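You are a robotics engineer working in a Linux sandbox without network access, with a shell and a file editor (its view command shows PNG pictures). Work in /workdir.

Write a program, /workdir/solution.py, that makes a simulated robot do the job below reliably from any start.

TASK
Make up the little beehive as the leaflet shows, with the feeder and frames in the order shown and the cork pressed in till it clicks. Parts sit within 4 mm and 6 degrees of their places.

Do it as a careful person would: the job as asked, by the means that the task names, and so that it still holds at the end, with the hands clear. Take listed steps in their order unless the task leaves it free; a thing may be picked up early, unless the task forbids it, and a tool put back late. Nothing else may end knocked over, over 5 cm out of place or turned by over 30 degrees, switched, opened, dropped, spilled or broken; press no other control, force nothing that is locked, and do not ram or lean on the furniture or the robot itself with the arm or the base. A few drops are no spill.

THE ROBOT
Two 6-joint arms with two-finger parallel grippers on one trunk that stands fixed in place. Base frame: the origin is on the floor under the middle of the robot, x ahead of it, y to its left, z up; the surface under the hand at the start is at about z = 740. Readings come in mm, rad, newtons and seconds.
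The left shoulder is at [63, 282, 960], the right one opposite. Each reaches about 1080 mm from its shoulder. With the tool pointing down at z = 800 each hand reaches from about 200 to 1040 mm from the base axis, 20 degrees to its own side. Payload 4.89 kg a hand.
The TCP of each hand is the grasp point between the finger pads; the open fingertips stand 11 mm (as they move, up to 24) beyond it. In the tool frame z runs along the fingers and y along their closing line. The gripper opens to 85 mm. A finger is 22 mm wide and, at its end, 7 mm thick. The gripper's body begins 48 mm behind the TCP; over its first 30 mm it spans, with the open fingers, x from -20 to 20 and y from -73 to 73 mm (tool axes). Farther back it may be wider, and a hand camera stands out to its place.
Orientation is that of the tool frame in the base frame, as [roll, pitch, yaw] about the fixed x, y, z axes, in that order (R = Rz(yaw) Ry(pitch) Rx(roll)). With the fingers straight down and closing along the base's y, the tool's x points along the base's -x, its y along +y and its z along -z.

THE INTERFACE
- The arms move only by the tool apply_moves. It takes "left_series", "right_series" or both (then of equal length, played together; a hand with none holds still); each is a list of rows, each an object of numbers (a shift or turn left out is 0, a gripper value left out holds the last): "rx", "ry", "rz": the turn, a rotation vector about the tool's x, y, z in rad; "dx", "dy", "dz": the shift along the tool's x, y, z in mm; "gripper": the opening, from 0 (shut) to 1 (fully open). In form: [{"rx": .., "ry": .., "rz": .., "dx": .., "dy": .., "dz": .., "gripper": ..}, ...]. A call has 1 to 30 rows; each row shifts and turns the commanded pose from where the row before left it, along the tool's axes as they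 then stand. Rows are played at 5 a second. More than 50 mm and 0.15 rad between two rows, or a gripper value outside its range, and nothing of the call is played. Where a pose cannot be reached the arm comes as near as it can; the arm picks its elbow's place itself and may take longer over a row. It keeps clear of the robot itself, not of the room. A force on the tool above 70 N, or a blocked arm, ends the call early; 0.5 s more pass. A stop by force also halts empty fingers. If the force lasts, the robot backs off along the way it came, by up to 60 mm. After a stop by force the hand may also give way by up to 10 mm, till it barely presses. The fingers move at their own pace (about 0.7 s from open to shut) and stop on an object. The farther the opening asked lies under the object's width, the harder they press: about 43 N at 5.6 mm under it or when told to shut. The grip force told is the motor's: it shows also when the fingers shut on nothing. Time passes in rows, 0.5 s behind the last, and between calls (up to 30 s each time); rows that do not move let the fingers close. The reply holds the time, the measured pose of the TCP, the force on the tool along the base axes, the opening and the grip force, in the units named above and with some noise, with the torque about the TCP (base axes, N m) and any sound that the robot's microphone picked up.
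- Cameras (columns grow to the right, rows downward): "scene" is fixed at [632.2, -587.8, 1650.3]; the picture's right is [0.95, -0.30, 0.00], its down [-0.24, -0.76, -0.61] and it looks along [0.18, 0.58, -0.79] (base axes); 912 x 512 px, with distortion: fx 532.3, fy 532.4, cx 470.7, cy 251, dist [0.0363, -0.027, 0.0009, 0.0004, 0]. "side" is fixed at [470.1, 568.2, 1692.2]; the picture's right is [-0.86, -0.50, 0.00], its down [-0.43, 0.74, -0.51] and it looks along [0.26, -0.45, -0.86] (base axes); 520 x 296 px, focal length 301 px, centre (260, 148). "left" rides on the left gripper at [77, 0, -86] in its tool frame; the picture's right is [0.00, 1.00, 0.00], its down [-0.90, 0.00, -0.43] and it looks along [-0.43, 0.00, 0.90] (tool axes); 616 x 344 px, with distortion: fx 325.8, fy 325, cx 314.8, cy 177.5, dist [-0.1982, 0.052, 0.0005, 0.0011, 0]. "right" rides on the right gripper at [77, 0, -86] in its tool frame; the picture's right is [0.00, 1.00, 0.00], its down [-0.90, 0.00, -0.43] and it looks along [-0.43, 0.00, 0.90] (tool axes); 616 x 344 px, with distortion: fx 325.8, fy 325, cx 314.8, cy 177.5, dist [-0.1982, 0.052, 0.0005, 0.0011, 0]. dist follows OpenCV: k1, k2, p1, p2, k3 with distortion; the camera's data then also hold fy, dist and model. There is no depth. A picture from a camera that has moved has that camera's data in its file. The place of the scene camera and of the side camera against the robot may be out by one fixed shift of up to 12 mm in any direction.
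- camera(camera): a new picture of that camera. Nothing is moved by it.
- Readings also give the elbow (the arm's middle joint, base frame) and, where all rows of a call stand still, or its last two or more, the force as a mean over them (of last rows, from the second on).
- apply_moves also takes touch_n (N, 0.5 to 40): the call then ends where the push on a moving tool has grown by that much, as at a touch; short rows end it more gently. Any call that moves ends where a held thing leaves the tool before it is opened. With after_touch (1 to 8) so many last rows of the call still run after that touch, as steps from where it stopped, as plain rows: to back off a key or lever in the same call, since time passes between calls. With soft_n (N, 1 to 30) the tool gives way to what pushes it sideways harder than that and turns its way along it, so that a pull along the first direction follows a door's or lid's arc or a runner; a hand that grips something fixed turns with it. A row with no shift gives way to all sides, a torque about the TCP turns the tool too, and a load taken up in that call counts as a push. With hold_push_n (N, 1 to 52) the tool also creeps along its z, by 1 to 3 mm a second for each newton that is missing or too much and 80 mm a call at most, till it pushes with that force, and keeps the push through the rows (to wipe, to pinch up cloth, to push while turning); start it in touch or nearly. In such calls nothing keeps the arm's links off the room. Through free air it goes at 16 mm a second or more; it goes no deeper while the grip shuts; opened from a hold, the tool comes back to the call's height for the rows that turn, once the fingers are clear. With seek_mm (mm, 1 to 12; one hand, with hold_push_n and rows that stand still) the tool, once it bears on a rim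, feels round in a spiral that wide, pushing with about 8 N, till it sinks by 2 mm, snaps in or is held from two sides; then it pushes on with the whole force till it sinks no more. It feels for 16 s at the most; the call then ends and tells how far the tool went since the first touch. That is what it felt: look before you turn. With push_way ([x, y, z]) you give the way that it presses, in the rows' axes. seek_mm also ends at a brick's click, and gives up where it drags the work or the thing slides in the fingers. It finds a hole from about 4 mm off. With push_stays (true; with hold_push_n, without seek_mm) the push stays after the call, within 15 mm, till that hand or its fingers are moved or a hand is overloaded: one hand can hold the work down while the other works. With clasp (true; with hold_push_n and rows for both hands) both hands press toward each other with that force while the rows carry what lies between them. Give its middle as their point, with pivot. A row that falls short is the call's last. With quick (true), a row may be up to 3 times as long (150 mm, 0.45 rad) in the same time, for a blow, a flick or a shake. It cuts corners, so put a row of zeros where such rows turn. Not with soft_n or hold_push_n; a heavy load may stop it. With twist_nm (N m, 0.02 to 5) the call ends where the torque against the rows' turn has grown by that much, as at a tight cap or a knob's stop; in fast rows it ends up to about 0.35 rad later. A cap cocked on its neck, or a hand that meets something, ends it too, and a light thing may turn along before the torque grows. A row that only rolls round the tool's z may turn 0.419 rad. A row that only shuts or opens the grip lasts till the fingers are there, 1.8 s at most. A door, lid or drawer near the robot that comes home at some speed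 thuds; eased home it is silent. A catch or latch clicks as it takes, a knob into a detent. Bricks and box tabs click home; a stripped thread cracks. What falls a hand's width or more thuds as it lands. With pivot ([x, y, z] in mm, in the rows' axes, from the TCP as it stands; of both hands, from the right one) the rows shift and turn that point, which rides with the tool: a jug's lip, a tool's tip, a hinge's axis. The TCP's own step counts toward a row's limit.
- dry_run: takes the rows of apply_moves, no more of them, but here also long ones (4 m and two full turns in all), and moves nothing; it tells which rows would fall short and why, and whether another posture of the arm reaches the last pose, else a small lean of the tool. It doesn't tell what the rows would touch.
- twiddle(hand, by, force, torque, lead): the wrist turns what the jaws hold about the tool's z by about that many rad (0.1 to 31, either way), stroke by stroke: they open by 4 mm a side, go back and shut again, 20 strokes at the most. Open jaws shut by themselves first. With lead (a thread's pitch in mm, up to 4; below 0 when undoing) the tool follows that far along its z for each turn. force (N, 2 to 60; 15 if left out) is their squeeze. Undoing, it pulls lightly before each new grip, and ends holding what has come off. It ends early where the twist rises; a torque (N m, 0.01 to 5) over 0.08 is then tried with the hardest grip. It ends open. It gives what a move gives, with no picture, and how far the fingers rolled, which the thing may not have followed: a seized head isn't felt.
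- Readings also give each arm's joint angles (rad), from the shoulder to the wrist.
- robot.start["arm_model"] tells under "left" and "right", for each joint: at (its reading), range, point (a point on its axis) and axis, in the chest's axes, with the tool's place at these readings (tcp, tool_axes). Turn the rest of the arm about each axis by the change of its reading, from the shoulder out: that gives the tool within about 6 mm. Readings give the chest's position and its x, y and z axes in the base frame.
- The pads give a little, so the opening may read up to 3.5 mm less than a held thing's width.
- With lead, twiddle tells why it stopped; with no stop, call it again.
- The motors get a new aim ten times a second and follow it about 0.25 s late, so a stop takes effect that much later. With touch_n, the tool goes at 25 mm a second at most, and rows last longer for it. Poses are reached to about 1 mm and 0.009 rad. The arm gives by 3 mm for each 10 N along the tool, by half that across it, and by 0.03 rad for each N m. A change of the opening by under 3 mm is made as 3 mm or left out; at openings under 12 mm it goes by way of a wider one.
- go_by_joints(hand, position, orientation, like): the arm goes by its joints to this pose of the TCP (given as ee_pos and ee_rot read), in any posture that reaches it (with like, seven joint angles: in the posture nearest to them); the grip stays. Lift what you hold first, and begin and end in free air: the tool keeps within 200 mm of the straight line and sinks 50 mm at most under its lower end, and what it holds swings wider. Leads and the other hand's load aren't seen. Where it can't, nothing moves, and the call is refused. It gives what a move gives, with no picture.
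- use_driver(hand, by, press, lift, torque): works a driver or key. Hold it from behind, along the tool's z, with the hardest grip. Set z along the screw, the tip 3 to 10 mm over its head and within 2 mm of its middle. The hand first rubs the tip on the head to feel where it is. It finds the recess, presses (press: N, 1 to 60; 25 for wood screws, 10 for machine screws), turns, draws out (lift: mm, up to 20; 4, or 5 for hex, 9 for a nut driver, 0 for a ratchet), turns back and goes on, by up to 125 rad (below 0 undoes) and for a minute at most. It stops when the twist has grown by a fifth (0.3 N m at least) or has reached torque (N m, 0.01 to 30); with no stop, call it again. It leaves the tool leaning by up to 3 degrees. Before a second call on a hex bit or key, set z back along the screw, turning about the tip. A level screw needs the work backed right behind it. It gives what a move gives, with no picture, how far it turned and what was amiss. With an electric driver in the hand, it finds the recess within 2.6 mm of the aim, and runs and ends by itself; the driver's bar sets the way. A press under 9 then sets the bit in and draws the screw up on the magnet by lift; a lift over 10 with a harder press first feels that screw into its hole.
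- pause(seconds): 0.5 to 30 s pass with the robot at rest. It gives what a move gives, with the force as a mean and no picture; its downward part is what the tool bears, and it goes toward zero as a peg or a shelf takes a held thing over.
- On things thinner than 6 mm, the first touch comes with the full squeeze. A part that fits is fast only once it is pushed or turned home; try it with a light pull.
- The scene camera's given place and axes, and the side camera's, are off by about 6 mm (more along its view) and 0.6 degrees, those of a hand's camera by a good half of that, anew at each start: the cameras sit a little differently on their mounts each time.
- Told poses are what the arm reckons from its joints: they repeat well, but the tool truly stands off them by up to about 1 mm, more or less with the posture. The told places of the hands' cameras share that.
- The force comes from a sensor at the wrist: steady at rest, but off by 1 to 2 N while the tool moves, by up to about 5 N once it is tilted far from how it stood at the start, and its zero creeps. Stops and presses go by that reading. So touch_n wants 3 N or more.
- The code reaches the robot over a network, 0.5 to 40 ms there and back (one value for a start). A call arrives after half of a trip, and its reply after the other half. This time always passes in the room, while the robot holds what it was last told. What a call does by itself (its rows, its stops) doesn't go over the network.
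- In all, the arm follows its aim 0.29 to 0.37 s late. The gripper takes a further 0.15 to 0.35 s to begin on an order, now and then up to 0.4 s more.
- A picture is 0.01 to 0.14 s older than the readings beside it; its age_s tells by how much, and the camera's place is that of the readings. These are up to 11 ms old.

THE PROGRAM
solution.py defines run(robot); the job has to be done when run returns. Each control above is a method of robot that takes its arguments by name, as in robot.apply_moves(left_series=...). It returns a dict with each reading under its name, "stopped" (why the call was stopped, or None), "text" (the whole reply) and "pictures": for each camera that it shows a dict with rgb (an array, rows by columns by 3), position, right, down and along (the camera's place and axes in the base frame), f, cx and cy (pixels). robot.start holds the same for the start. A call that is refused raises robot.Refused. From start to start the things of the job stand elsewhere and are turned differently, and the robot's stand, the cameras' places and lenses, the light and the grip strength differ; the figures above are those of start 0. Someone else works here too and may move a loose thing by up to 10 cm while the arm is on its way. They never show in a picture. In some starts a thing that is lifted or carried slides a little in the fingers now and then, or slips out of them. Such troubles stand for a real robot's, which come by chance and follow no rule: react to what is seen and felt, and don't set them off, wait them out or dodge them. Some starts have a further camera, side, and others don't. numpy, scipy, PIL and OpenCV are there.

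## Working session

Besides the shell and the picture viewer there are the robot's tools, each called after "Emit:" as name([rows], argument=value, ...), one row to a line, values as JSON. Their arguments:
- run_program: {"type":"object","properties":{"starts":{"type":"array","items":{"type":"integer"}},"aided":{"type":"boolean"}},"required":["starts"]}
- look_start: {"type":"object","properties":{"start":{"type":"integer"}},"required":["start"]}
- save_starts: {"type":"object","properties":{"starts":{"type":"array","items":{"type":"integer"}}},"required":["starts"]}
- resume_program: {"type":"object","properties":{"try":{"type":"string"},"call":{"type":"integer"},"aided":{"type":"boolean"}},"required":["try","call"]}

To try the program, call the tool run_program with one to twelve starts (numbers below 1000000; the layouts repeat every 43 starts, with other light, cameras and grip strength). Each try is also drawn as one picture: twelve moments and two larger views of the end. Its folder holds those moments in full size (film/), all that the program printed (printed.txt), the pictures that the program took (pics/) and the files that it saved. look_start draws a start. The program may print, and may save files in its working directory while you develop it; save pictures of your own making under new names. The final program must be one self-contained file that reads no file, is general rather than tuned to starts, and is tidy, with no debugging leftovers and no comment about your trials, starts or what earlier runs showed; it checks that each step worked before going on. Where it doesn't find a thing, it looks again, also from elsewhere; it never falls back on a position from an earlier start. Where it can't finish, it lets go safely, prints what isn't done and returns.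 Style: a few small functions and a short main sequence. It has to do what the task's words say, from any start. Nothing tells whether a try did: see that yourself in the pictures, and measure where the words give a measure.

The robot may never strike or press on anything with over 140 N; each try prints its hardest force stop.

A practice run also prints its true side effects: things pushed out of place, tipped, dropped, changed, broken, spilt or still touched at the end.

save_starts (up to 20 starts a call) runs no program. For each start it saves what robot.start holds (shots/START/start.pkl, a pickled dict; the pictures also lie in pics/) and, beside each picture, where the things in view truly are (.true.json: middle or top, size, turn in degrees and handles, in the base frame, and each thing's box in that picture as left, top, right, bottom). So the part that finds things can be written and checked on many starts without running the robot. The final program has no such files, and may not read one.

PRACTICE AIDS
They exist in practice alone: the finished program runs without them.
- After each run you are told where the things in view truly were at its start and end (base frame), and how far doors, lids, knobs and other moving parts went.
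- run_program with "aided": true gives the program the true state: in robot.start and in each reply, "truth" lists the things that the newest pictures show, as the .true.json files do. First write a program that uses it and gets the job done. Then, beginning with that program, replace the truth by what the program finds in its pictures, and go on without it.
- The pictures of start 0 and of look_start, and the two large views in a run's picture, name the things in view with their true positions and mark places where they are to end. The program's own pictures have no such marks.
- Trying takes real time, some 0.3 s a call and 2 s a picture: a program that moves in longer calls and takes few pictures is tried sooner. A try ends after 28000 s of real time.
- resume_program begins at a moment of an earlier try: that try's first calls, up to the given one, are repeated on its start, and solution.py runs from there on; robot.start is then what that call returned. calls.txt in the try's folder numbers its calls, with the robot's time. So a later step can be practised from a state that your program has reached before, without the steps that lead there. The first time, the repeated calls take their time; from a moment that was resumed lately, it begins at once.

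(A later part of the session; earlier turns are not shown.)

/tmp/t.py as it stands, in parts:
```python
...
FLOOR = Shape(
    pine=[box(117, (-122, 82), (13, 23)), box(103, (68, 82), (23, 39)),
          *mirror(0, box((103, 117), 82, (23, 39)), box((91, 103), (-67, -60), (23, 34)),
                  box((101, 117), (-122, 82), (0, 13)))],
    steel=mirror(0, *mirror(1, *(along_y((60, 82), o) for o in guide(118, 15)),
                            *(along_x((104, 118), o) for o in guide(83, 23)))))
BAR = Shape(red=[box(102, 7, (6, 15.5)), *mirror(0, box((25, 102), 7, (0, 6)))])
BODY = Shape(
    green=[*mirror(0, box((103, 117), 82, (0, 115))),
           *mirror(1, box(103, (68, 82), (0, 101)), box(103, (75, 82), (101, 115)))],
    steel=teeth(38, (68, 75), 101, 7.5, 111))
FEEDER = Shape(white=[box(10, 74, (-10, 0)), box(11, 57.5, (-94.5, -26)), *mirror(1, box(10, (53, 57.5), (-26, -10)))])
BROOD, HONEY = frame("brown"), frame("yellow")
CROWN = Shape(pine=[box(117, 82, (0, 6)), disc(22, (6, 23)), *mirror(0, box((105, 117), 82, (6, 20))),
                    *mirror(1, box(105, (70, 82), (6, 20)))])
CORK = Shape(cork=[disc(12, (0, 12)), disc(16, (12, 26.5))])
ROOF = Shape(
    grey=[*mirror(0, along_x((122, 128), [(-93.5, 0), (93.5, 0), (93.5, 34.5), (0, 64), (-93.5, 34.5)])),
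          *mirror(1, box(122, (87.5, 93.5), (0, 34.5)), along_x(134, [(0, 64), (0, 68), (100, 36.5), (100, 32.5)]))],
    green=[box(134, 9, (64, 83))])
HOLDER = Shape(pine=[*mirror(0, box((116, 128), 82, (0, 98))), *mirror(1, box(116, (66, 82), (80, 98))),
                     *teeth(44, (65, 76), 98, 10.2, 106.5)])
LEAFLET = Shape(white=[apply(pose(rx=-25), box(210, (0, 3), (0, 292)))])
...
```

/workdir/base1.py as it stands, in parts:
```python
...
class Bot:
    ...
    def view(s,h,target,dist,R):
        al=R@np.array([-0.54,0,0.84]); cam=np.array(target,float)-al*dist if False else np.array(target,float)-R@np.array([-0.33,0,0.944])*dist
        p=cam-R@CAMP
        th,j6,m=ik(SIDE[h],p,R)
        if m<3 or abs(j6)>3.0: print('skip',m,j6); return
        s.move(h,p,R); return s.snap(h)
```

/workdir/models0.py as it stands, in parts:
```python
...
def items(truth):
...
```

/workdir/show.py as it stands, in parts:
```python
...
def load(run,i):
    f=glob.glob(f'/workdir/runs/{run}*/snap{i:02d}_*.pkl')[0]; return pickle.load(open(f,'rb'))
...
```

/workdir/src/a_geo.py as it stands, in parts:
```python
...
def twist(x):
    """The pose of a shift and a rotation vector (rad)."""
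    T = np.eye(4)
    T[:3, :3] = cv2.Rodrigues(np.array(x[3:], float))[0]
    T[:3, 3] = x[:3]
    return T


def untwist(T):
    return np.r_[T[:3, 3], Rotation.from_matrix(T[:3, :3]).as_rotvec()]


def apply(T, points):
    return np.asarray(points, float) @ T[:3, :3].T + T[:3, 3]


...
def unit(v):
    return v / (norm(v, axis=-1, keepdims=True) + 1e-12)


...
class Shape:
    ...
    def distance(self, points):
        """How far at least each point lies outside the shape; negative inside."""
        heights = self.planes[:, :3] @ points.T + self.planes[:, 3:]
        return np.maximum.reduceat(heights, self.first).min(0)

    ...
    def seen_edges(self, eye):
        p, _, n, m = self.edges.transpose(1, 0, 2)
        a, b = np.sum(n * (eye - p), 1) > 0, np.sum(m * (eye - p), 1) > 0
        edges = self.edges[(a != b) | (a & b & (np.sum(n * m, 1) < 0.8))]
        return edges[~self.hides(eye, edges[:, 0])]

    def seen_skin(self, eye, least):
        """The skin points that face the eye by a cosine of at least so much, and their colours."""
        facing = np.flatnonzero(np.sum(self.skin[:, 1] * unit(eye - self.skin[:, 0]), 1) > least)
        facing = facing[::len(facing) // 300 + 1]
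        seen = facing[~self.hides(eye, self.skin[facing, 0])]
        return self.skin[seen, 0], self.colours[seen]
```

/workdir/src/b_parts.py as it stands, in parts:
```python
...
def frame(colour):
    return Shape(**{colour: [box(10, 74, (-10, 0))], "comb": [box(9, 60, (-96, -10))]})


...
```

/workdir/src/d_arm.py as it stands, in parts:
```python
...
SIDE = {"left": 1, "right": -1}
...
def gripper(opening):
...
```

View /workdir/pics/a.png

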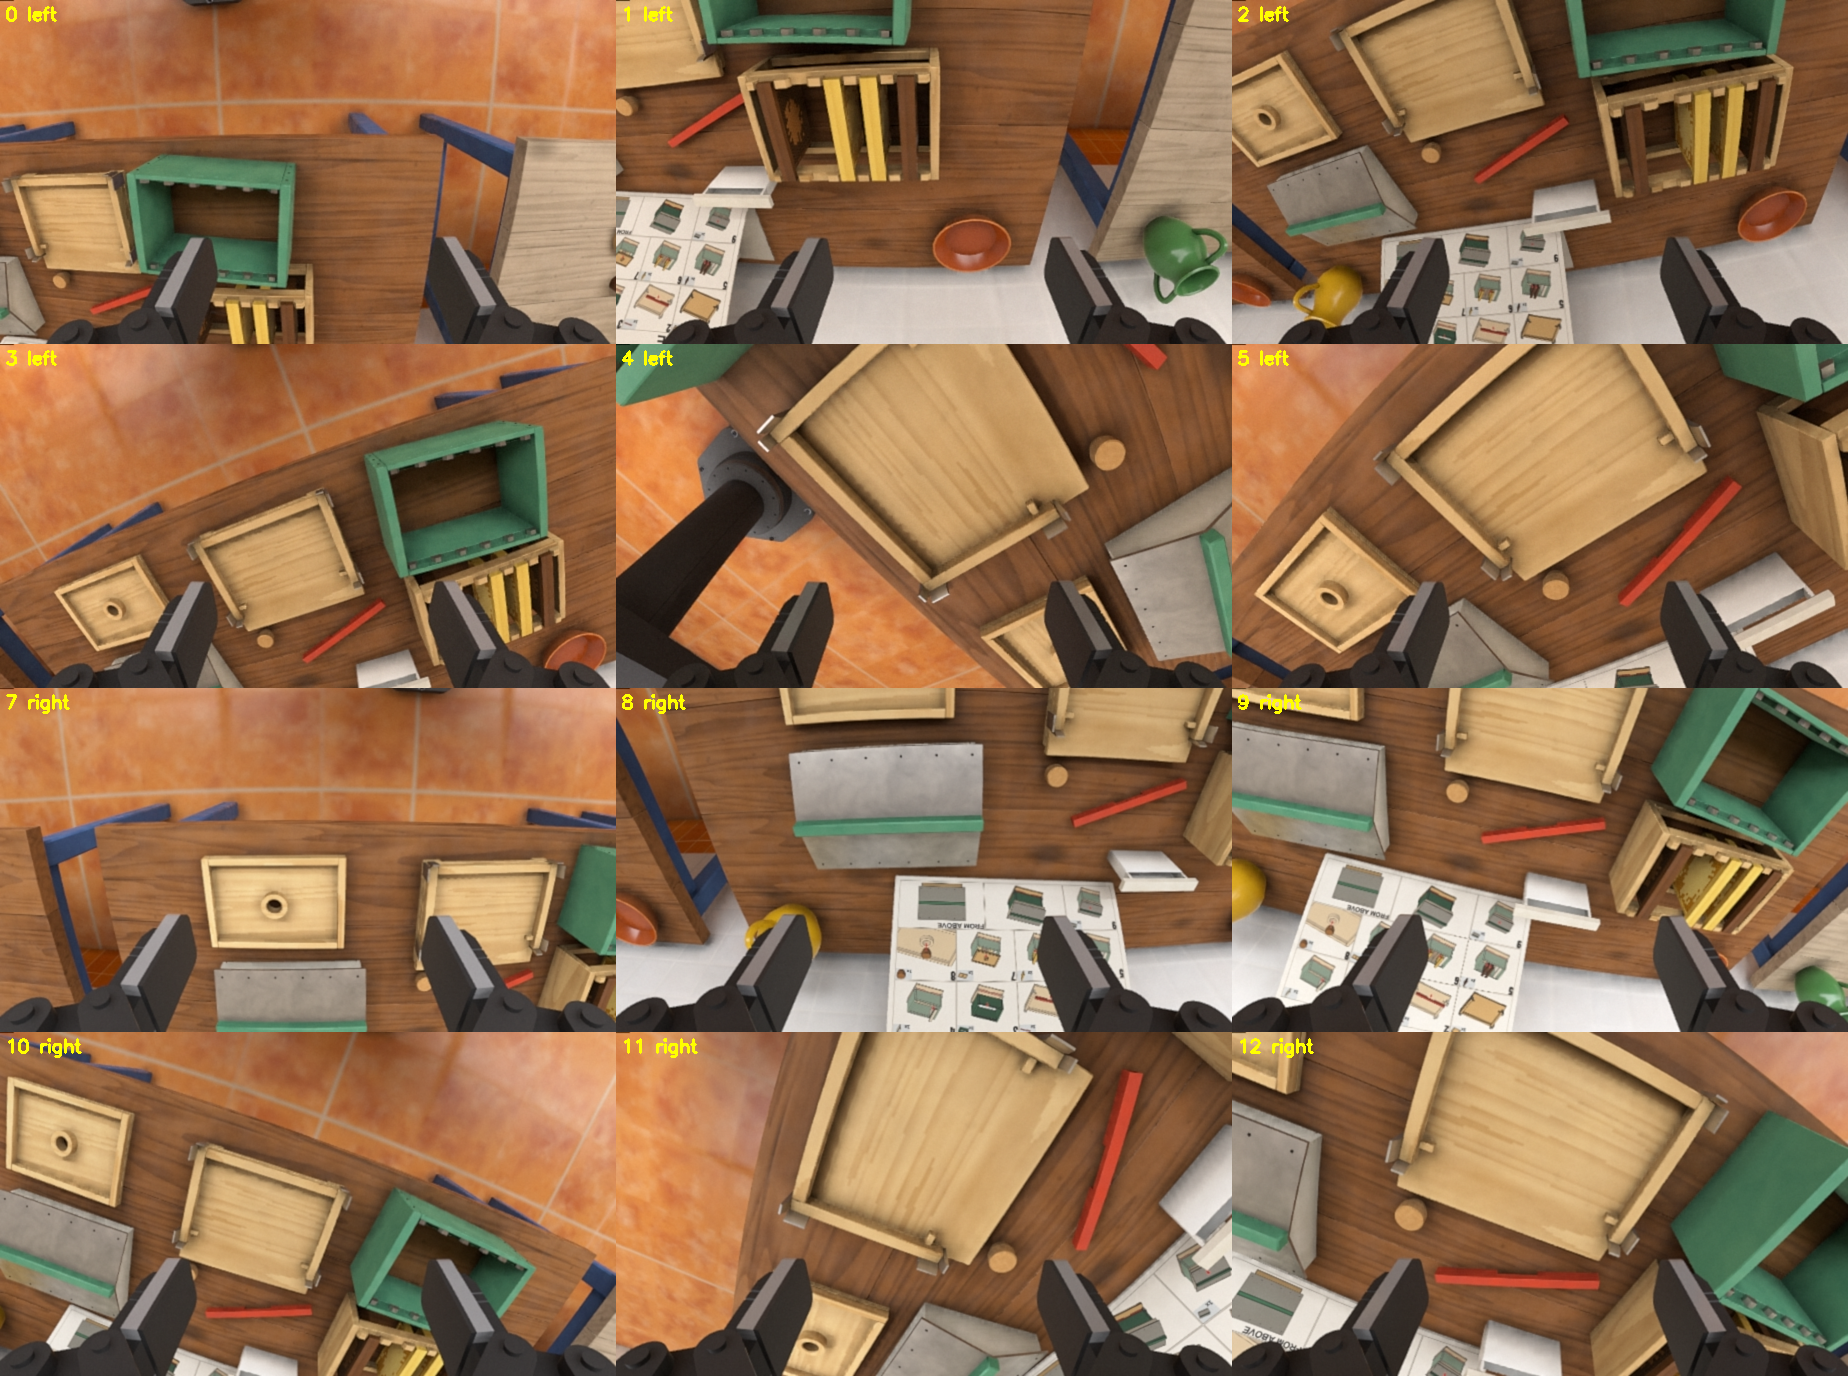

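```bash
cd /workdir && cat > src/e_see.py <<'EOF'


# ---------------------------------------------------------------- pictures

def sample(image, pixels):
    pixels = pixels.astype(np.float32)
    return cv2.remap(image, pixels[..., 0], pixels[..., 1], cv2.INTER_LINEAR, borderValue=0)


class Thing:
    """A part or an obstacle, and where it is believed to be."""

    def __init__(self, name, shape, T=None):
        self.name, self.shape, self.pose = name, shape, T

    @property
    def middle(self):
        return apply(self.pose, self.shape.middle)

    def hides(self, eye, points):
        rays, to = unit(points - eye), self.middle - eye
        near = (to @ to - np.maximum(rays @ to, 0) ** 2) < self.shape.radius ** 2
        if near.any():
            back = inv(self.pose)
            near[near] = self.shape.hides(apply(back, eye), apply(back, points[near]))
        return near


class Lens:
    """What has been learnt about a hand camera: its error on the mount and its colour cast."""

    def __init__(self):
        self.mount, self.cast = np.eye(4), np.zeros(3)


class View:
    """One picture of a hand camera, with the fingers masked out."""

    def __init__(self, picture, lens, tool, opening):
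        self.lens, self.tool, self.told = lens, tool, np.eye(4)
        axes = np.array([picture["right"], picture["down"], picture["along"]]).T
        self.told[:3, :3], self.told[:3, 3] = Rotation.from_matrix(axes).as_matrix(), picture["position"]
        self.focal = np.array([picture["f"], picture.get("fy", picture["f"])])
        self.centre = np.array([picture["cx"], picture["cy"]]) - 0.5
        self.distortion = picture.get("dist", np.zeros(5))
        self.image = np.log(cv2.GaussianBlur(picture["rgb"].astype(np.float32), (0, 0), 0.6) + 25)
        fingers = np.zeros(self.image.shape[:2], np.uint8)
        for solid in gripper(round(opening)).solids["black"][:6]:
            cv2.fillConvexPoly(fingers, cv2.convexHull(self.project(apply(tool, solid)).astype(np.int32)), 1)
        self.free = 1 - cv2.dilate(fingers, np.ones((9, 9))).astype(np.float32)

    @property
    def pose(self):
        return self.told @ self.lens.mount

    def project(self, points):
        q = apply(inv(self.pose), points)
        x, y = (q[..., i] / np.maximum(q[..., 2], 1) for i in (0, 1))
        k1, k2, p1, p2, k3 = self.distortion
        r = np.minimum(x * x + y * y, 3)
        bulge = 1 + r * (k1 + r * (k2 + r * k3))
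        return self.centre + self.focal * np.stack([x * bulge + 2 * p1 * x * y + p2 * (r + 2 * x * x),
                                                    y * bulge + 2 * p2 * x * y + p1 * (r + 2 * y * y)], -1)

    def shows(self, points, others):
        """The indices of the points that lie in the picture and behind none of the other things."""
        seen = np.flatnonzero(sample(self.free, self.project(points)[None])[0] > 0.99) if len(points) else []
        for other in others:
            if len(seen):
                seen = seen[~other.hides(self.pose[:3, 3], points[seen])]
        return seen


class Edges:
    """A thing's edge points in one view, with the picture's contrast along their normals."""

    def __init__(self, view, thing, others, reach):
        edges = thing.shape.seen_edges(apply(inv(thing.pose), view.pose[:3, 3]))
        edges = edges[view.shows(apply(thing.pose, edges[:, 0]), others)]
        self.view, self.thing, self.reach, self.count = view, thing, reach, len(edges)
        if not self.count:
            return
        points = apply(thing.pose, edges[:, 0])
        pixels = view.project(points)
        along = unit(view.project(apply(thing.pose, edges[:, 0] + edges[:, 1])) - pixels)
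        normal = along[:, ::-1] * (1, -1)
        self.steps = np.arange(-reach - 1, reach + 1.1, 0.5)
        line = pixels[:, None] + normal[:, None] * self.steps[:, None]
        shades = sum(sample(view.image, line + k * along[:, None]) for k in (-1.5, 0, 1.5)) / 3
        free = sample(view.free, line) > 0.99
        self.contrast = norm(shades[:, 4:] - shades[:, :-4], axis=2) * (free[:, 4:] & free[:, :-4])
        self.steps = self.steps[2:-2]
        pull = np.stack([np.sum(normal * (view.project(points + 0.1 * e) - pixels), 1) for e in np.eye(3)], 1) / 0.1
        self.by_thing = self.rates(thing.pose @ pose(thing.shape.middle), points, pull)
        self.by_mount = -self.rates(view.pose, points, pull)

    @staticmethod
    def rates(frame, points, pull):
        """How many pixels each edge point moves for a twist in the frame."""
        pull = pull @ frame[:3, :3]
        return np.c_[pull, np.cross(apply(inv(frame), points), pull)]

    def peaks(self):
        """How far off each point the likeliest edge lies, and how clear that edge is."""
        a, b, c = self.contrast[:, :-2], self.contrast[:, 1:-1], self.contrast[:, 2:]
        offsets = self.steps[1:-1] + 0.25 * np.clip((a - c) / (a - 2 * b + c - 1e-6), -1, 1)
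        clear = np.clip((b - 0.05) / 0.15, 0, 1) * (b >= a) * (b > c) * (a * c > 0)
        best = np.arange(self.count), (clear * np.minimum(b, 0.3) * np.exp(-(offsets / self.reach) ** 2)).argmax(1)
        return offsets[best], clear[best]
EOF
cat > dev.py <<'EOF'
import pickle,sys,glob,time
for _f in sorted(glob.glob('/workdir/src/[a-y]_*.py')): exec(compile(open(_f).read(),_f,'exec'))
SH={'hive floor':(FLOOR,(0,-16.75,26)),'hive body':(BODY,(0,0,57.5)),'crown board':(CROWN,(0,0,11.5)),'hive roof':(ROOF,(0,0,42)),'entrance bar':(BAR,(0,0,8)),'cork stopper':(CORK,(0,0,13.3)),'honey frame':(HONEY,(0,0,-48.5)),'brood frame':(BROOD,(0,0,-48.5)),'frame feeder':(FEEDER,(0,0,-47.5)),'frame holder':(HOLDER,(0,0,53.5)),'hive leaflet':(LEAFLET,(0,96,132))}
RUN9=(0,2,5,9,12,19,26,27,36,38,41,60)
def true_things(truth):
    out=[]
    for t in truth:
        if t['name'] in SH:
            s,c=SH[t['name']]; T=pose(t['centre'],rz=t['yaw'])@pose(-np.array(c))
            if ('frame' not in t['name'] or 'holder' in t['name']) and abs(T[2,3]-740)<3: T[2,3]=740
            th=Thing(t['name'],s,T); th.t=t; out.append(th)
    return out
def load9(s):
    D=pickle.load(open(f'/workdir/runs/009_start{s}/views.pkl','rb'))
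    lens={h:Lens() for h in SIDE}
    V=[View(d['pic'],lens[d['hand']],d['tool'],d['opening']) for d in D]
    for v,d in zip(V,D): v.rgb=d['pic']['rgb']; v.hand=d['hand']
    return V,lens,D[0]['truth']
def draw(view,things,sc=2,mask=True):
    rgb=np.clip(np.exp(view.image)-25,0,255).astype(np.uint8)
    im=cv2.resize(rgb[:,:,::-1],None,fx=sc,fy=sc,interpolation=cv2.INTER_CUBIC)
    things=[t for t in things if t.pose is not None]
    for th in things:
        e=th.shape.seen_edges(apply(inv(th.pose),view.pose[:3,3])); P=apply(th.pose,e[:,0])
        P=P[view.shows(P,[o for o in things if o is not th])]
        for u in view.project(P): cv2.circle(im,tuple(((u+.5)*sc-.5).round().astype(int).tolist()),1 if sc>1.2 else 0,(255,0,255),-1)
    if mask:
        c,_=cv2.findContours(cv2.resize((view.free<.5).astype(np.uint8),None,fx=sc,fy=sc),cv2.RETR_LIST,cv2.CHAIN_APPROX_SIMPLE); cv2.drawContours(im,c,-1,(0,255,0),1)
    return im
def montage(ims,cols,path='/workdir/pics/a.png'):
    ims=list(ims)
    while len(ims)%cols: ims.append(ims[0]*0)
    cv2.imwrite(path,np.vstack([np.hstack(ims[k:k+cols]) for k in range(0,len(ims),cols)]))
def tw(T):
    x=untwist(T); return np.r_[x[:3],np.degrees(x[3:])].round(2)
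np.set_printoptions(suppress=True,linewidth=200)
EOF
python3 - <<'EOF'
from dev import *
V,lens,tr=load9(38); th=true_things(tr)
montage([draw(V[i],th,1.5) for i in (1,2,8,9)],2)
EOF
```

```text
(no output)
```

View /workdir/pics/a.png

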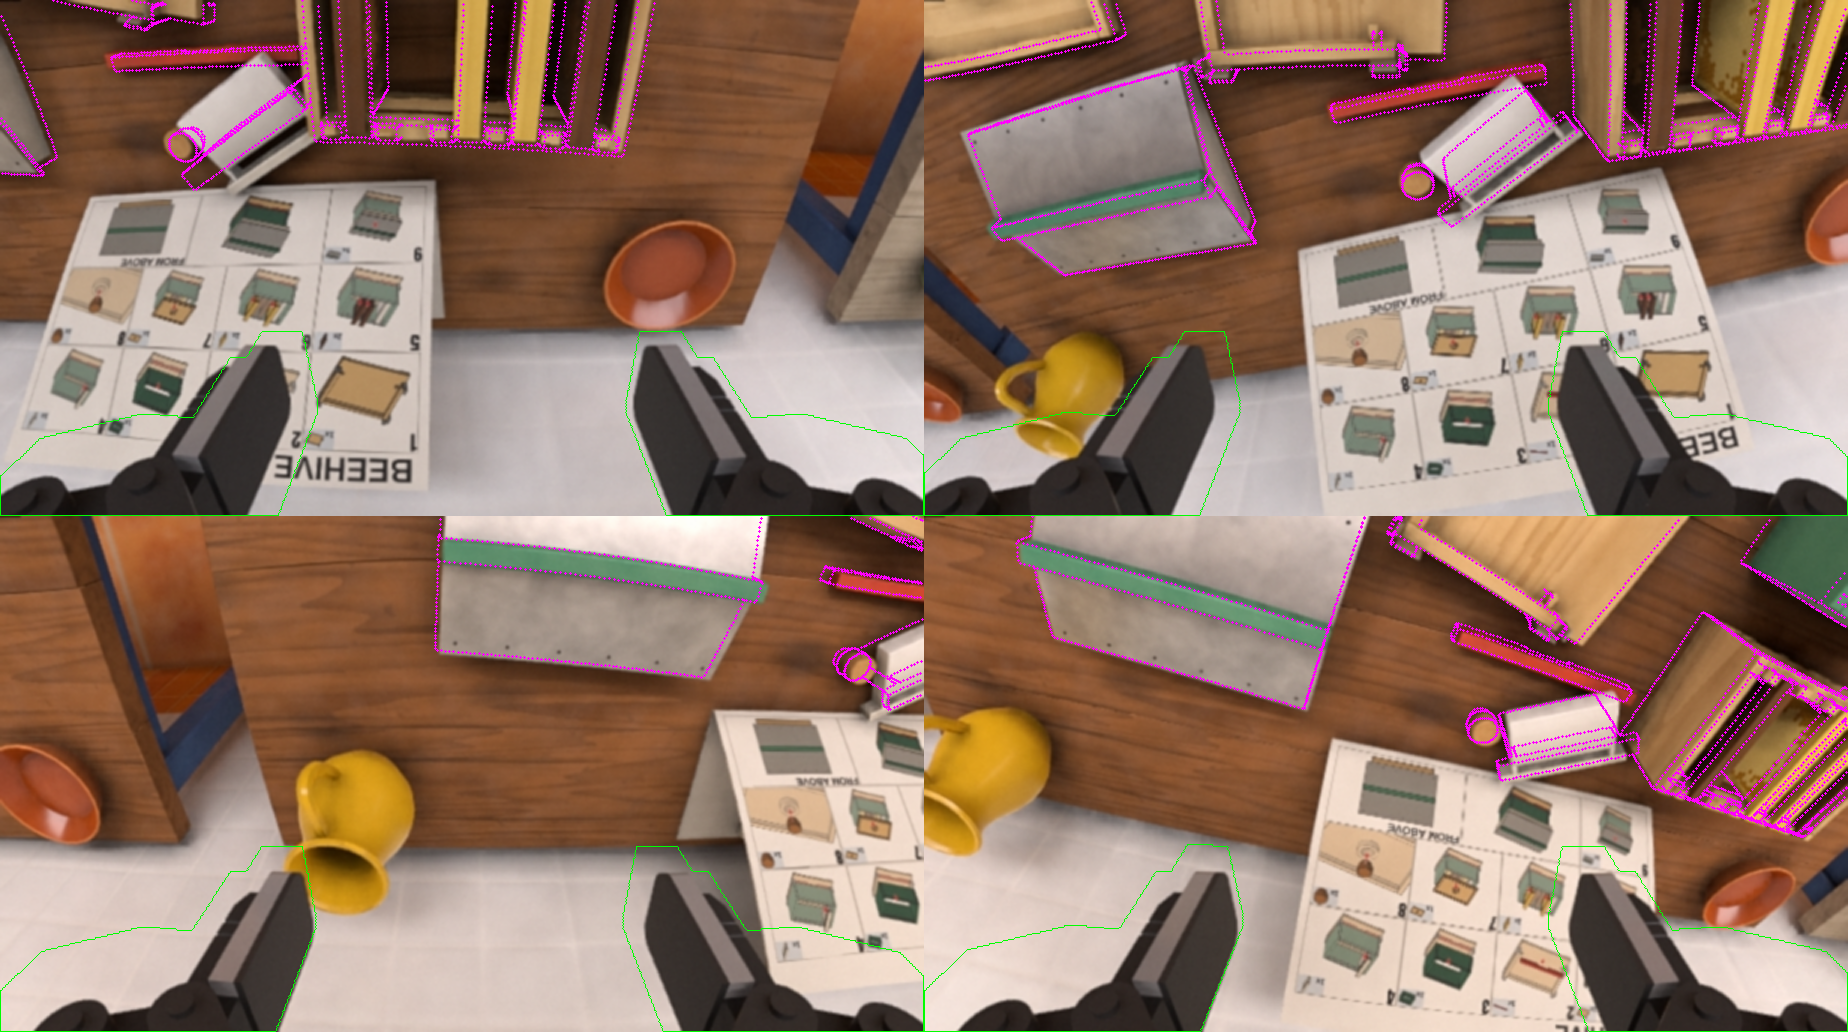

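```bash
cd /workdir && cat > src/f_fit.py <<'EOF'


# ---------------------------------------------------------------- fitting models to pictures

def leeway(shift, height, tilt, turn):
    """How far a pose may be off, as the spread of a twist."""
    return np.r_[shift, shift, height, np.radians([tilt, tilt, turn])]


LEVEL = leeway(12, 0.02, 0.01, 6)
LOOSE = leeway(10, 6, 5, 6)
MOUNT = leeway(3, 4, 0.5, 0.5)


def edges_of(things, views, scene, reach):
    found = (Edges(view, thing, [other for other in scene if other is not thing], reach)
             for thing in things for view in views)
    return [edges for edges in found if edges.count]


def adjust(things, views, scene, reaches, lenses=()):
    """Moves the things, and the given cameras on their mounts, till the models' edges lie on the pictures'."""
    unknowns = [*things, *lenses]
    spread = np.concatenate([u.leeway for u in unknowns])
    moved = np.concatenate([np.zeros(6) for _ in things] + [untwist(lens.mount) for lens in lenses])
    for reach in reaches:
        rates, offsets, clear = [np.zeros((0, len(spread)))], [[]], [[]]
        for edges in edges_of(things, views, scene, reach):
            rates.append(np.hstack([edges.by_thing * (u is edges.thing) + edges.by_mount * (u is edges.view.lens)
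                                    for u in unknowns]))
            for column, values in zip((offsets, clear), edges.peaks()):
                column.append(values)
        rates, offsets, clear = map(np.concatenate, (rates, offsets, clear))
        step = np.zeros(len(spread))
        for _ in range(5):
            weighted = rates.T * clear / (1 + (3 * (offsets - rates @ step) / reach) ** 2)
            step = np.linalg.solve(weighted @ rates + np.diag(4 / spread ** 2), weighted @ offsets - 4 * moved / spread ** 2)
        moved += step
        for unknown, x in zip(unknowns, step.reshape(-1, 6)):
            unknown.nudge(x)
EOF
python3 - <<'EOF'
import re
p='/workdir/src/e_see.py'; s=open(p).read()
s=s.replace('''        self.name, self.shape, self.pose = name, shape, T

''','''        self.name, self.shape, self.pose = name, shape, T
        self.leeway, self.axes = LEVEL, np.eye(3)

''')
s=s.replace('''    def hides(self, eye, points):
        rays''','''    @property
    def pivot(self):
        """The frame in which the thing's leeway is given."""
        return np.r_[np.c_[self.axes, self.middle], [[0, 0, 0, 1]]]

    def nudge(self, x):
        self.pose = self.pivot @ twist(x) @ inv(self.pivot) @ self.pose

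    def hides(self, eye, points):
        rays''')
s=s.replace('''        self.mount, self.cast = np.eye(4), np.zeros(3)
''','''        self.mount, self.cast, self.leeway = np.eye(4), np.zeros(3), MOUNT

    def nudge(self, x):
        self.mount = self.mount @ twist(x)
''')
s=s.replace("self.rates(thing.pose @ pose(thing.shape.middle), points, pull)","self.rates(thing.pivot, points, pull)")
open(p,'w').write(s)
EOF
cat > t1.py <<'EOF'
from dev import *
out={}
for s in RUN9:
    t0=time.time()
    V,lens,tr=load9(s); th=[t for t in true_things(tr) if not t.t['tilt']]
    use=[t for t in th if t.name in('hive floor','hive body','crown board','hive roof','frame holder','entrance bar')]
    T0=[t.pose.copy() for t in use]
    for t in use: t.leeway=leeway(.05,.02,.01,.05)
    adjust(use,V,th,(12,8,5),list(lens.values()))
    for t in use: t.leeway=LEVEL
    adjust(use,V,th,(4,3,2,2),list(lens.values()))
    print(s,[tw(l.mount).tolist() for l in lens.values()],round(time.time()-t0),'max d',np.round([np.abs((t.pose-T)[:2,3]).max() for t,T in zip(use,T0)],1))
    out[s]=({h:l.mount for h,l in lens.items()},[(t.name,t.pose) for t in use])
pickle.dump(out,open('cal9.pkl','wb'))
EOF
python3 t1.py
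```

```text
0 [[-0.88, 0.42, 3.36, -0.02, 0.2, 0.12], [1.26, -0.16, -8.27, -0.19, 0.16, -0.35]] 2 max d [0.5 1.  0.3 0.3 0.8]
2 [[1.17, -1.09, -1.85, 0.14, -0.06, -0.1], [3.26, -4.29, -6.3, 0.24, 0.03, 0.34]] 2 max d [0.6 0.2 0.3 0.6 0.5]
5 [[1.23, -1.22, 3.43, -0.06, -0.09, -0.23], [1.15, 0.07, -3.93, 0.19, -0.09, -0.2]] 2 max d [0.3 0.9 1.3 1.2 1.1]
9 [[2.52, 1.29, -2.3, 0.15, -0.27, 0.19], [1.45, 0.62, -1.01, 0.15, -0.07, -0.04]] 3 max d [0.1 0.5 0.8 0.4 0.6 0.3]
12 [[0.72, -3.07, -8.53, 0.01, -0.06, -0.17], [-0.63, 1.0, -3.95, -0.0, 0.01, -0.46]] 2 max d [0.6 0.8 1.1 0.8 1.3]
19 [[-0.75, 0.52, -4.75, -0.0, -0.23, -0.09], [-1.5, -1.63, -4.8, -0.15, -0.44, -0.38]] 2 max d [0.6 0.3 0.4 0.6 0.4]
26 [[0.38, 0.24, 6.32, 0.2, -0.05, -0.04], [1.93, -0.28, 1.69, -0.1, 0.09, 0.42]] 3 max d [0.7 0.5 0.4 0.5 0.3 0.2]
27 [[-2.55, -2.93, -3.7, -0.13, -0.16, 0.24], [2.75, 1.02, 4.82, 0.06, -0.08, -0.16]] 3 max d [1.4 0.9 0.9 1.4 1.2]
36 [[2.26, -2.07, -2.99, 0.21, -0.04, 0.33], [-1.05, -0.66, 1.51, 0.16, -0.3, 0.06]] 3 max d [0.3 0.5 0.6 0.9 0.1]
38 [[3.04, 1.91, 6.24, -0.0, -0.01, 0.14], [-1.42, -1.53, 3.3, 0.3, -0.2, -0.15]] 3 max d [0.4 0.5 0.6 0.5 0.7 0.3]
41 [[-2.63, 0.35, 0.76, -0.21, 0.18, -0.22], [-0.04, -0.73, -4.14, 0.22, -0.06, -0.07]] 2 max d [0.7 0.6 0.1 0.4 0.5]
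60 [[-0.53, -0.85, -1.12, 0.32, 0.09, -0.2], [-1.55, -2.24, -0.19, -0.2, -0.05, 0.14]] 3 max d [0.6 0.2 0.2 0.7 0.5]
```

```bash
cd /workdir && cat >> dev.py <<'EOF'
def load9c(s):
    V,lens,tr=load9(s); cal,ps=pickle.load(open('/workdir/cal9.pkl','rb'))[s]
    for h in lens: lens[h].mount=cal[h]
    th=true_things(tr)
    for t in th:
        for n,T in ps:
            if n==t.name: t.pose=T
    return V,lens,th
EOF
cat > t2.py <<'EOF'
from dev import *
acc={}
for s in RUN9:
    V,lens,th=load9c(s)
    for v in V:
        for t in th:
            if t.t['tilt'] or t.name=='hive leaflet': continue
            P,c=t.shape.seen_skin(apply(inv(t.pose),v.pose[:3,3]),0.5)
            if not len(P): continue
            P=apply(t.pose,P); i=v.shows(P,[o for o in th if o is not t])
            if not len(i): continue
            col=sample(v.image,v.project(P[i])[None])[0]
            for k in set(c[i]): acc.setdefault((s,v.hand,k if k not in('green','pine') else k+':'+t.name.split()[-1]),[]).append(col[c[i]==k])
        c=np.mean([t.middle for t in th if t.name!='hive leaflet'],0)
        P=np.array([(x,y,740) for x in np.arange(c[0]-150,c[0]+200,10) for y in np.arange(-400,400,10)])
        P=P[np.min([t.shape.distance(apply(inv(t.pose),P)) for t in th],0)>5]
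        i=v.shows(P,th)
        if len(i): acc.setdefault((s,v.hand,'table'),[]).append(sample(v.image,v.project(P[i])[None])[0])
acc={k:np.vstack(a) for k,a in acc.items()}
pickle.dump(acc,open('col9.pkl','wb'))
f=lambda a:np.c_[a[:,0]-a[:,1],a[:,2]-a[:,1],a[:,1]]
for k in sorted({k[2] for k in acc}):
    m=np.array([np.median(f(a),0) for kk,a in acc.items() if kk[2]==k])
    rel=np.array([np.median(f(a),0)-np.median(f(acc[kk[:2]+('table',)]),0) for kk,a in acc.items() if kk[2]==k])
    w=np.array([np.percentile(f(a),80,axis=0)-np.percentile(f(a),20,axis=0) for kk,a in acc.items() if kk[2]==k])
    print(k.ljust(12),m.mean(0).round(2),'sd',m.std(0).round(3),'rel sd',rel.std(0).round(3),'within',(w.mean(0)/1.7).round(3))
EOF
python3 t2.py
cat > t3.py <<'EOF'
from dev import *
V,lens,th=load9c(9)
th=[t for t in th if t.name=='hive leaflet']
print(th[0].t)
montage([draw(V[i],th,1.5) for i in (1,2,8,9)],2)
EOF
python3 t3.py
```

```text
brown        [ 0.34 -0.34  4.58] sd [0.032 0.034 0.096] rel sd [0.007 0.011 0.077] within [0.019 0.036 0.209]
comb         [ 0.23 -0.39  4.79] sd [0.035 0.062 0.263] rel sd [0.007 0.055 0.218] within [0.045 0.092 0.42 ]
cork         [ 0.27 -0.38  5.06] sd [0.033 0.039 0.105] rel sd [0.01  0.004 0.075] within [0.019 0.023 0.249]
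green:body   [-0.33 -0.23  4.85] sd [0.034 0.04  0.154] rel sd [0.016 0.016 0.14 ] within [0.049 0.025 0.296]
green:roof   [-0.35 -0.21  5.12] sd [0.034 0.04  0.087] rel sd [0.013 0.008 0.052] within [0.066 0.017 0.143]
grey         [ 0.06 -0.07  5.1 ] sd [0.033 0.04  0.122] rel sd [0.014 0.014 0.077] within [0.021 0.028 0.133]
pine:board   [ 0.16 -0.31  5.35] sd [0.045 0.041 0.105] rel sd [0.03  0.017 0.04 ] within [0.036 0.025 0.176]
pine:floor   [ 0.18 -0.32  5.31] sd [0.037 0.042 0.099] rel sd [0.014 0.01  0.04 ] within [0.023 0.022 0.101]
pine:holder  [ 0.23 -0.34  4.9 ] sd [0.031 0.023 0.136] rel sd [0.02  0.01  0.142] within [0.031 0.029 0.248]
red          [ 0.79 -0.26  4.56] sd [0.044 0.048 0.096] rel sd [0.025 0.019 0.069] within [0.078 0.034 0.208]
steel        [ 0.1  -0.15  4.81] sd [0.057 0.038 0.106] rel sd [0.042 0.014 0.056] within [0.13  0.069 0.187]
table        [ 0.33 -0.33  4.61] sd [0.036 0.04  0.09 ] rel sd [0. 0. 0.] within [0.044 0.038 0.209]
white        [ 0.06 -0.08  5.26] sd [0.027 0.042 0.2  ] rel sd [0.015 0.016 0.229] within [0.052 0.064 0.376]
yellow       [ 0.16 -0.6   5.36] sd [0.041 0.035 0.112] rel sd [0.045 0.035 0.098] within [0.037 0.05  0.234]Traceback (most recent call last):
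  File "/workdir/t3.py", line 4, in <module>
    print(th[0].t)
          ~~^^^
IndexError: list index out of range
```

View /workdir/pics/a.png

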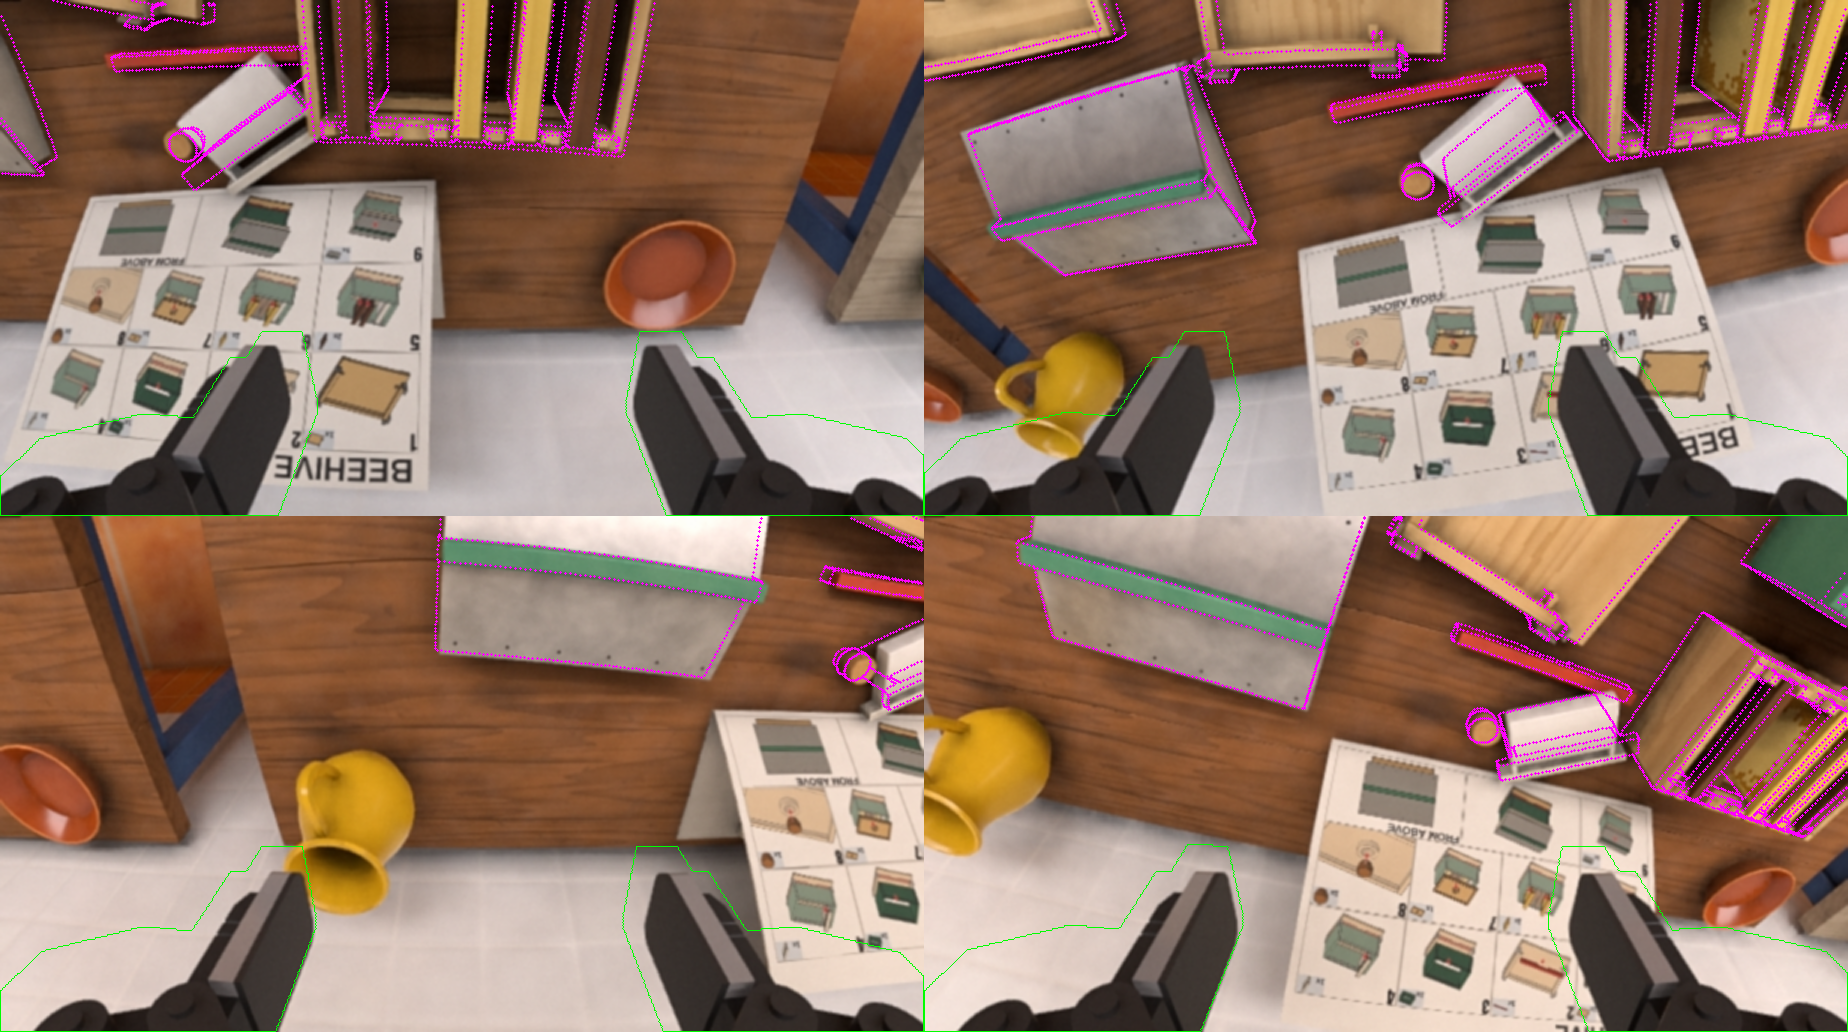

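```bash
cd /workdir && python3 - <<'EOF'
p='/workdir/dev.py'; s=open(p).read()
s=s.replace("return V,lens,D[0]['truth']","return V,lens,list({(t['name'],tuple(t['centre'])):t for d in D for t in d['truth']}.values())")
open(p,'w').write(s)
EOF
python3 t3.py
```

```text
{'name': 'hive leaflet', 'centre': [1037.0, 11.0, 873.0], 'size': [420.0, 193.0, 265.0], 'yaw': -89.0, 'tilt': 0, 'foot_top_z': [740.0, 1005.0]}
```

View /workdir/pics/a.png

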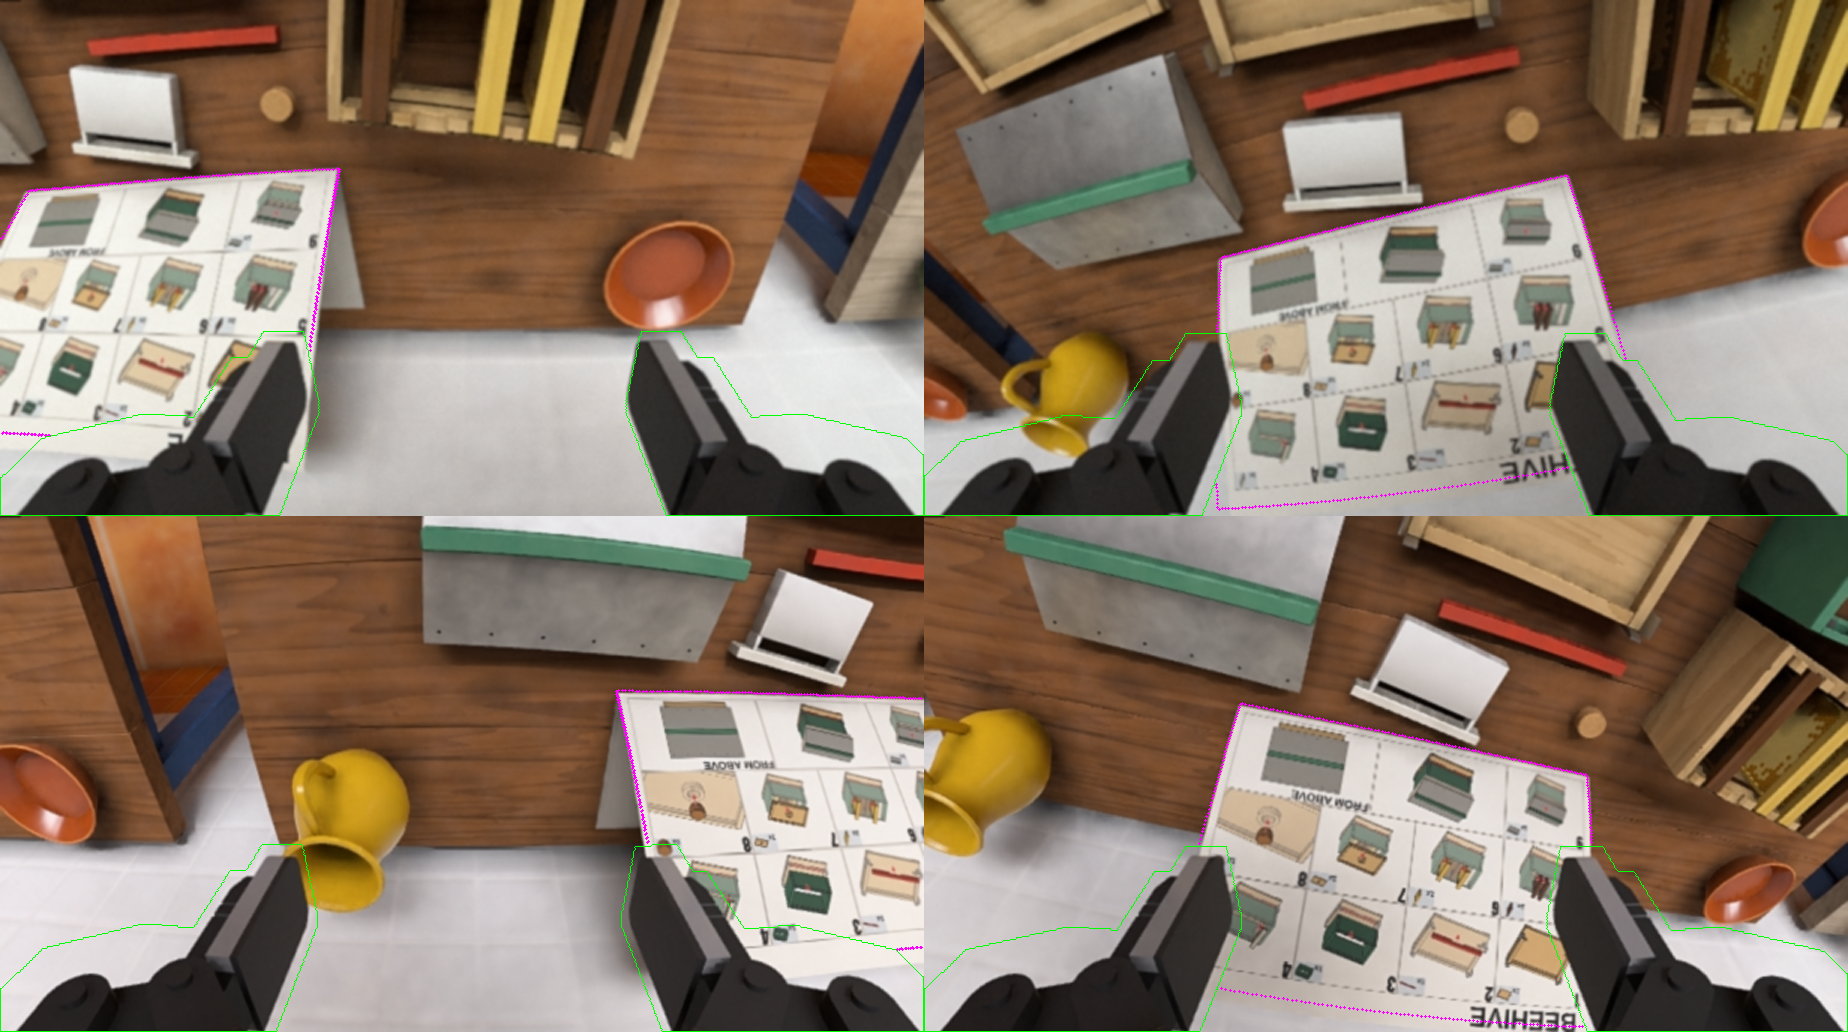

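```bash
cd /workdir && sed -i 's/^LEAFLET = .*/LEAFLET = Shape(white=[along_x(210, [(0, 0), (184, 264), (190, 260), (190, 0)])])/' src/b_parts.py && cat > t3.py <<'EOF'
from dev import *
ims=[]
for s in RUN9:
    V,lens,th=load9c(s)
    th=[t for t in th if t.name=='hive leaflet']
    if not th: continue
    L=th[0]; T0=L.pose.copy(); L.leeway=leeway(10,.02,3,3)
    adjust([L],V,[L],(8,5,3,2)); print(s,tw(inv(T0)@L.pose))
    u,w=np.meshgrid(np.arange(-210,210,.7),np.arange(322,0,-.7))
    P=apply(L.pose,np.stack([u,w*184/322,w*264/322],-1))
    best=np.zeros(u.shape); out=np.zeros(u.shape+(3,),np.uint8)
    for v in V:
        px=v.project(P); q=sample(v.free,px)/norm(P-v.pose[:3,3],axis=2)*np.abs(unit(P-v.pose[:3,3])@apply(L.pose@pose(rx=-35),[[0,1,0],[0,0,0]]).T@[1,-1])*(apply(inv(v.pose),P)[...,2]>50)
        m=q>best; out[m]=cv2.remap(v.rgb,*px.astype(np.float32).transpose(2,0,1),cv2.INTER_CUBIC)[m]; best[m]=q[m]
    out=out[:,:,::-1].copy(); cv2.putText(out,str(s),(540,25),0,.8,(0,0,255),2); ims.append(out)
montage(ims[:9],3)
EOF
python3 t3.py
```

```text
0 [ 1.76 -3.38  4.94 -2.88  0.35  0.55]
2 [ 1.1  -0.33  1.68 -1.    0.53  0.07]
5 [ 0.56  0.73  1.97 -1.17 -0.01  0.25]
9 [-0.52 -0.19  1.45 -0.87  0.25  0.34]
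12 [-1.18 -0.33  1.95 -1.16 -0.85 -0.93]
19 [ 0.73 -0.54  2.68 -1.59  0.4   1.  ]
26 [-1.47  0.55  0.85 -0.51  0.3   0.12]
36 [-1.11 -0.7   2.17 -1.29 -0.55 -0.88]
38 [-0.15 -0.    1.74 -1.03  0.23  0.04]
41 [-1.36  1.63  0.31 -0.19  0.02  0.14]
```

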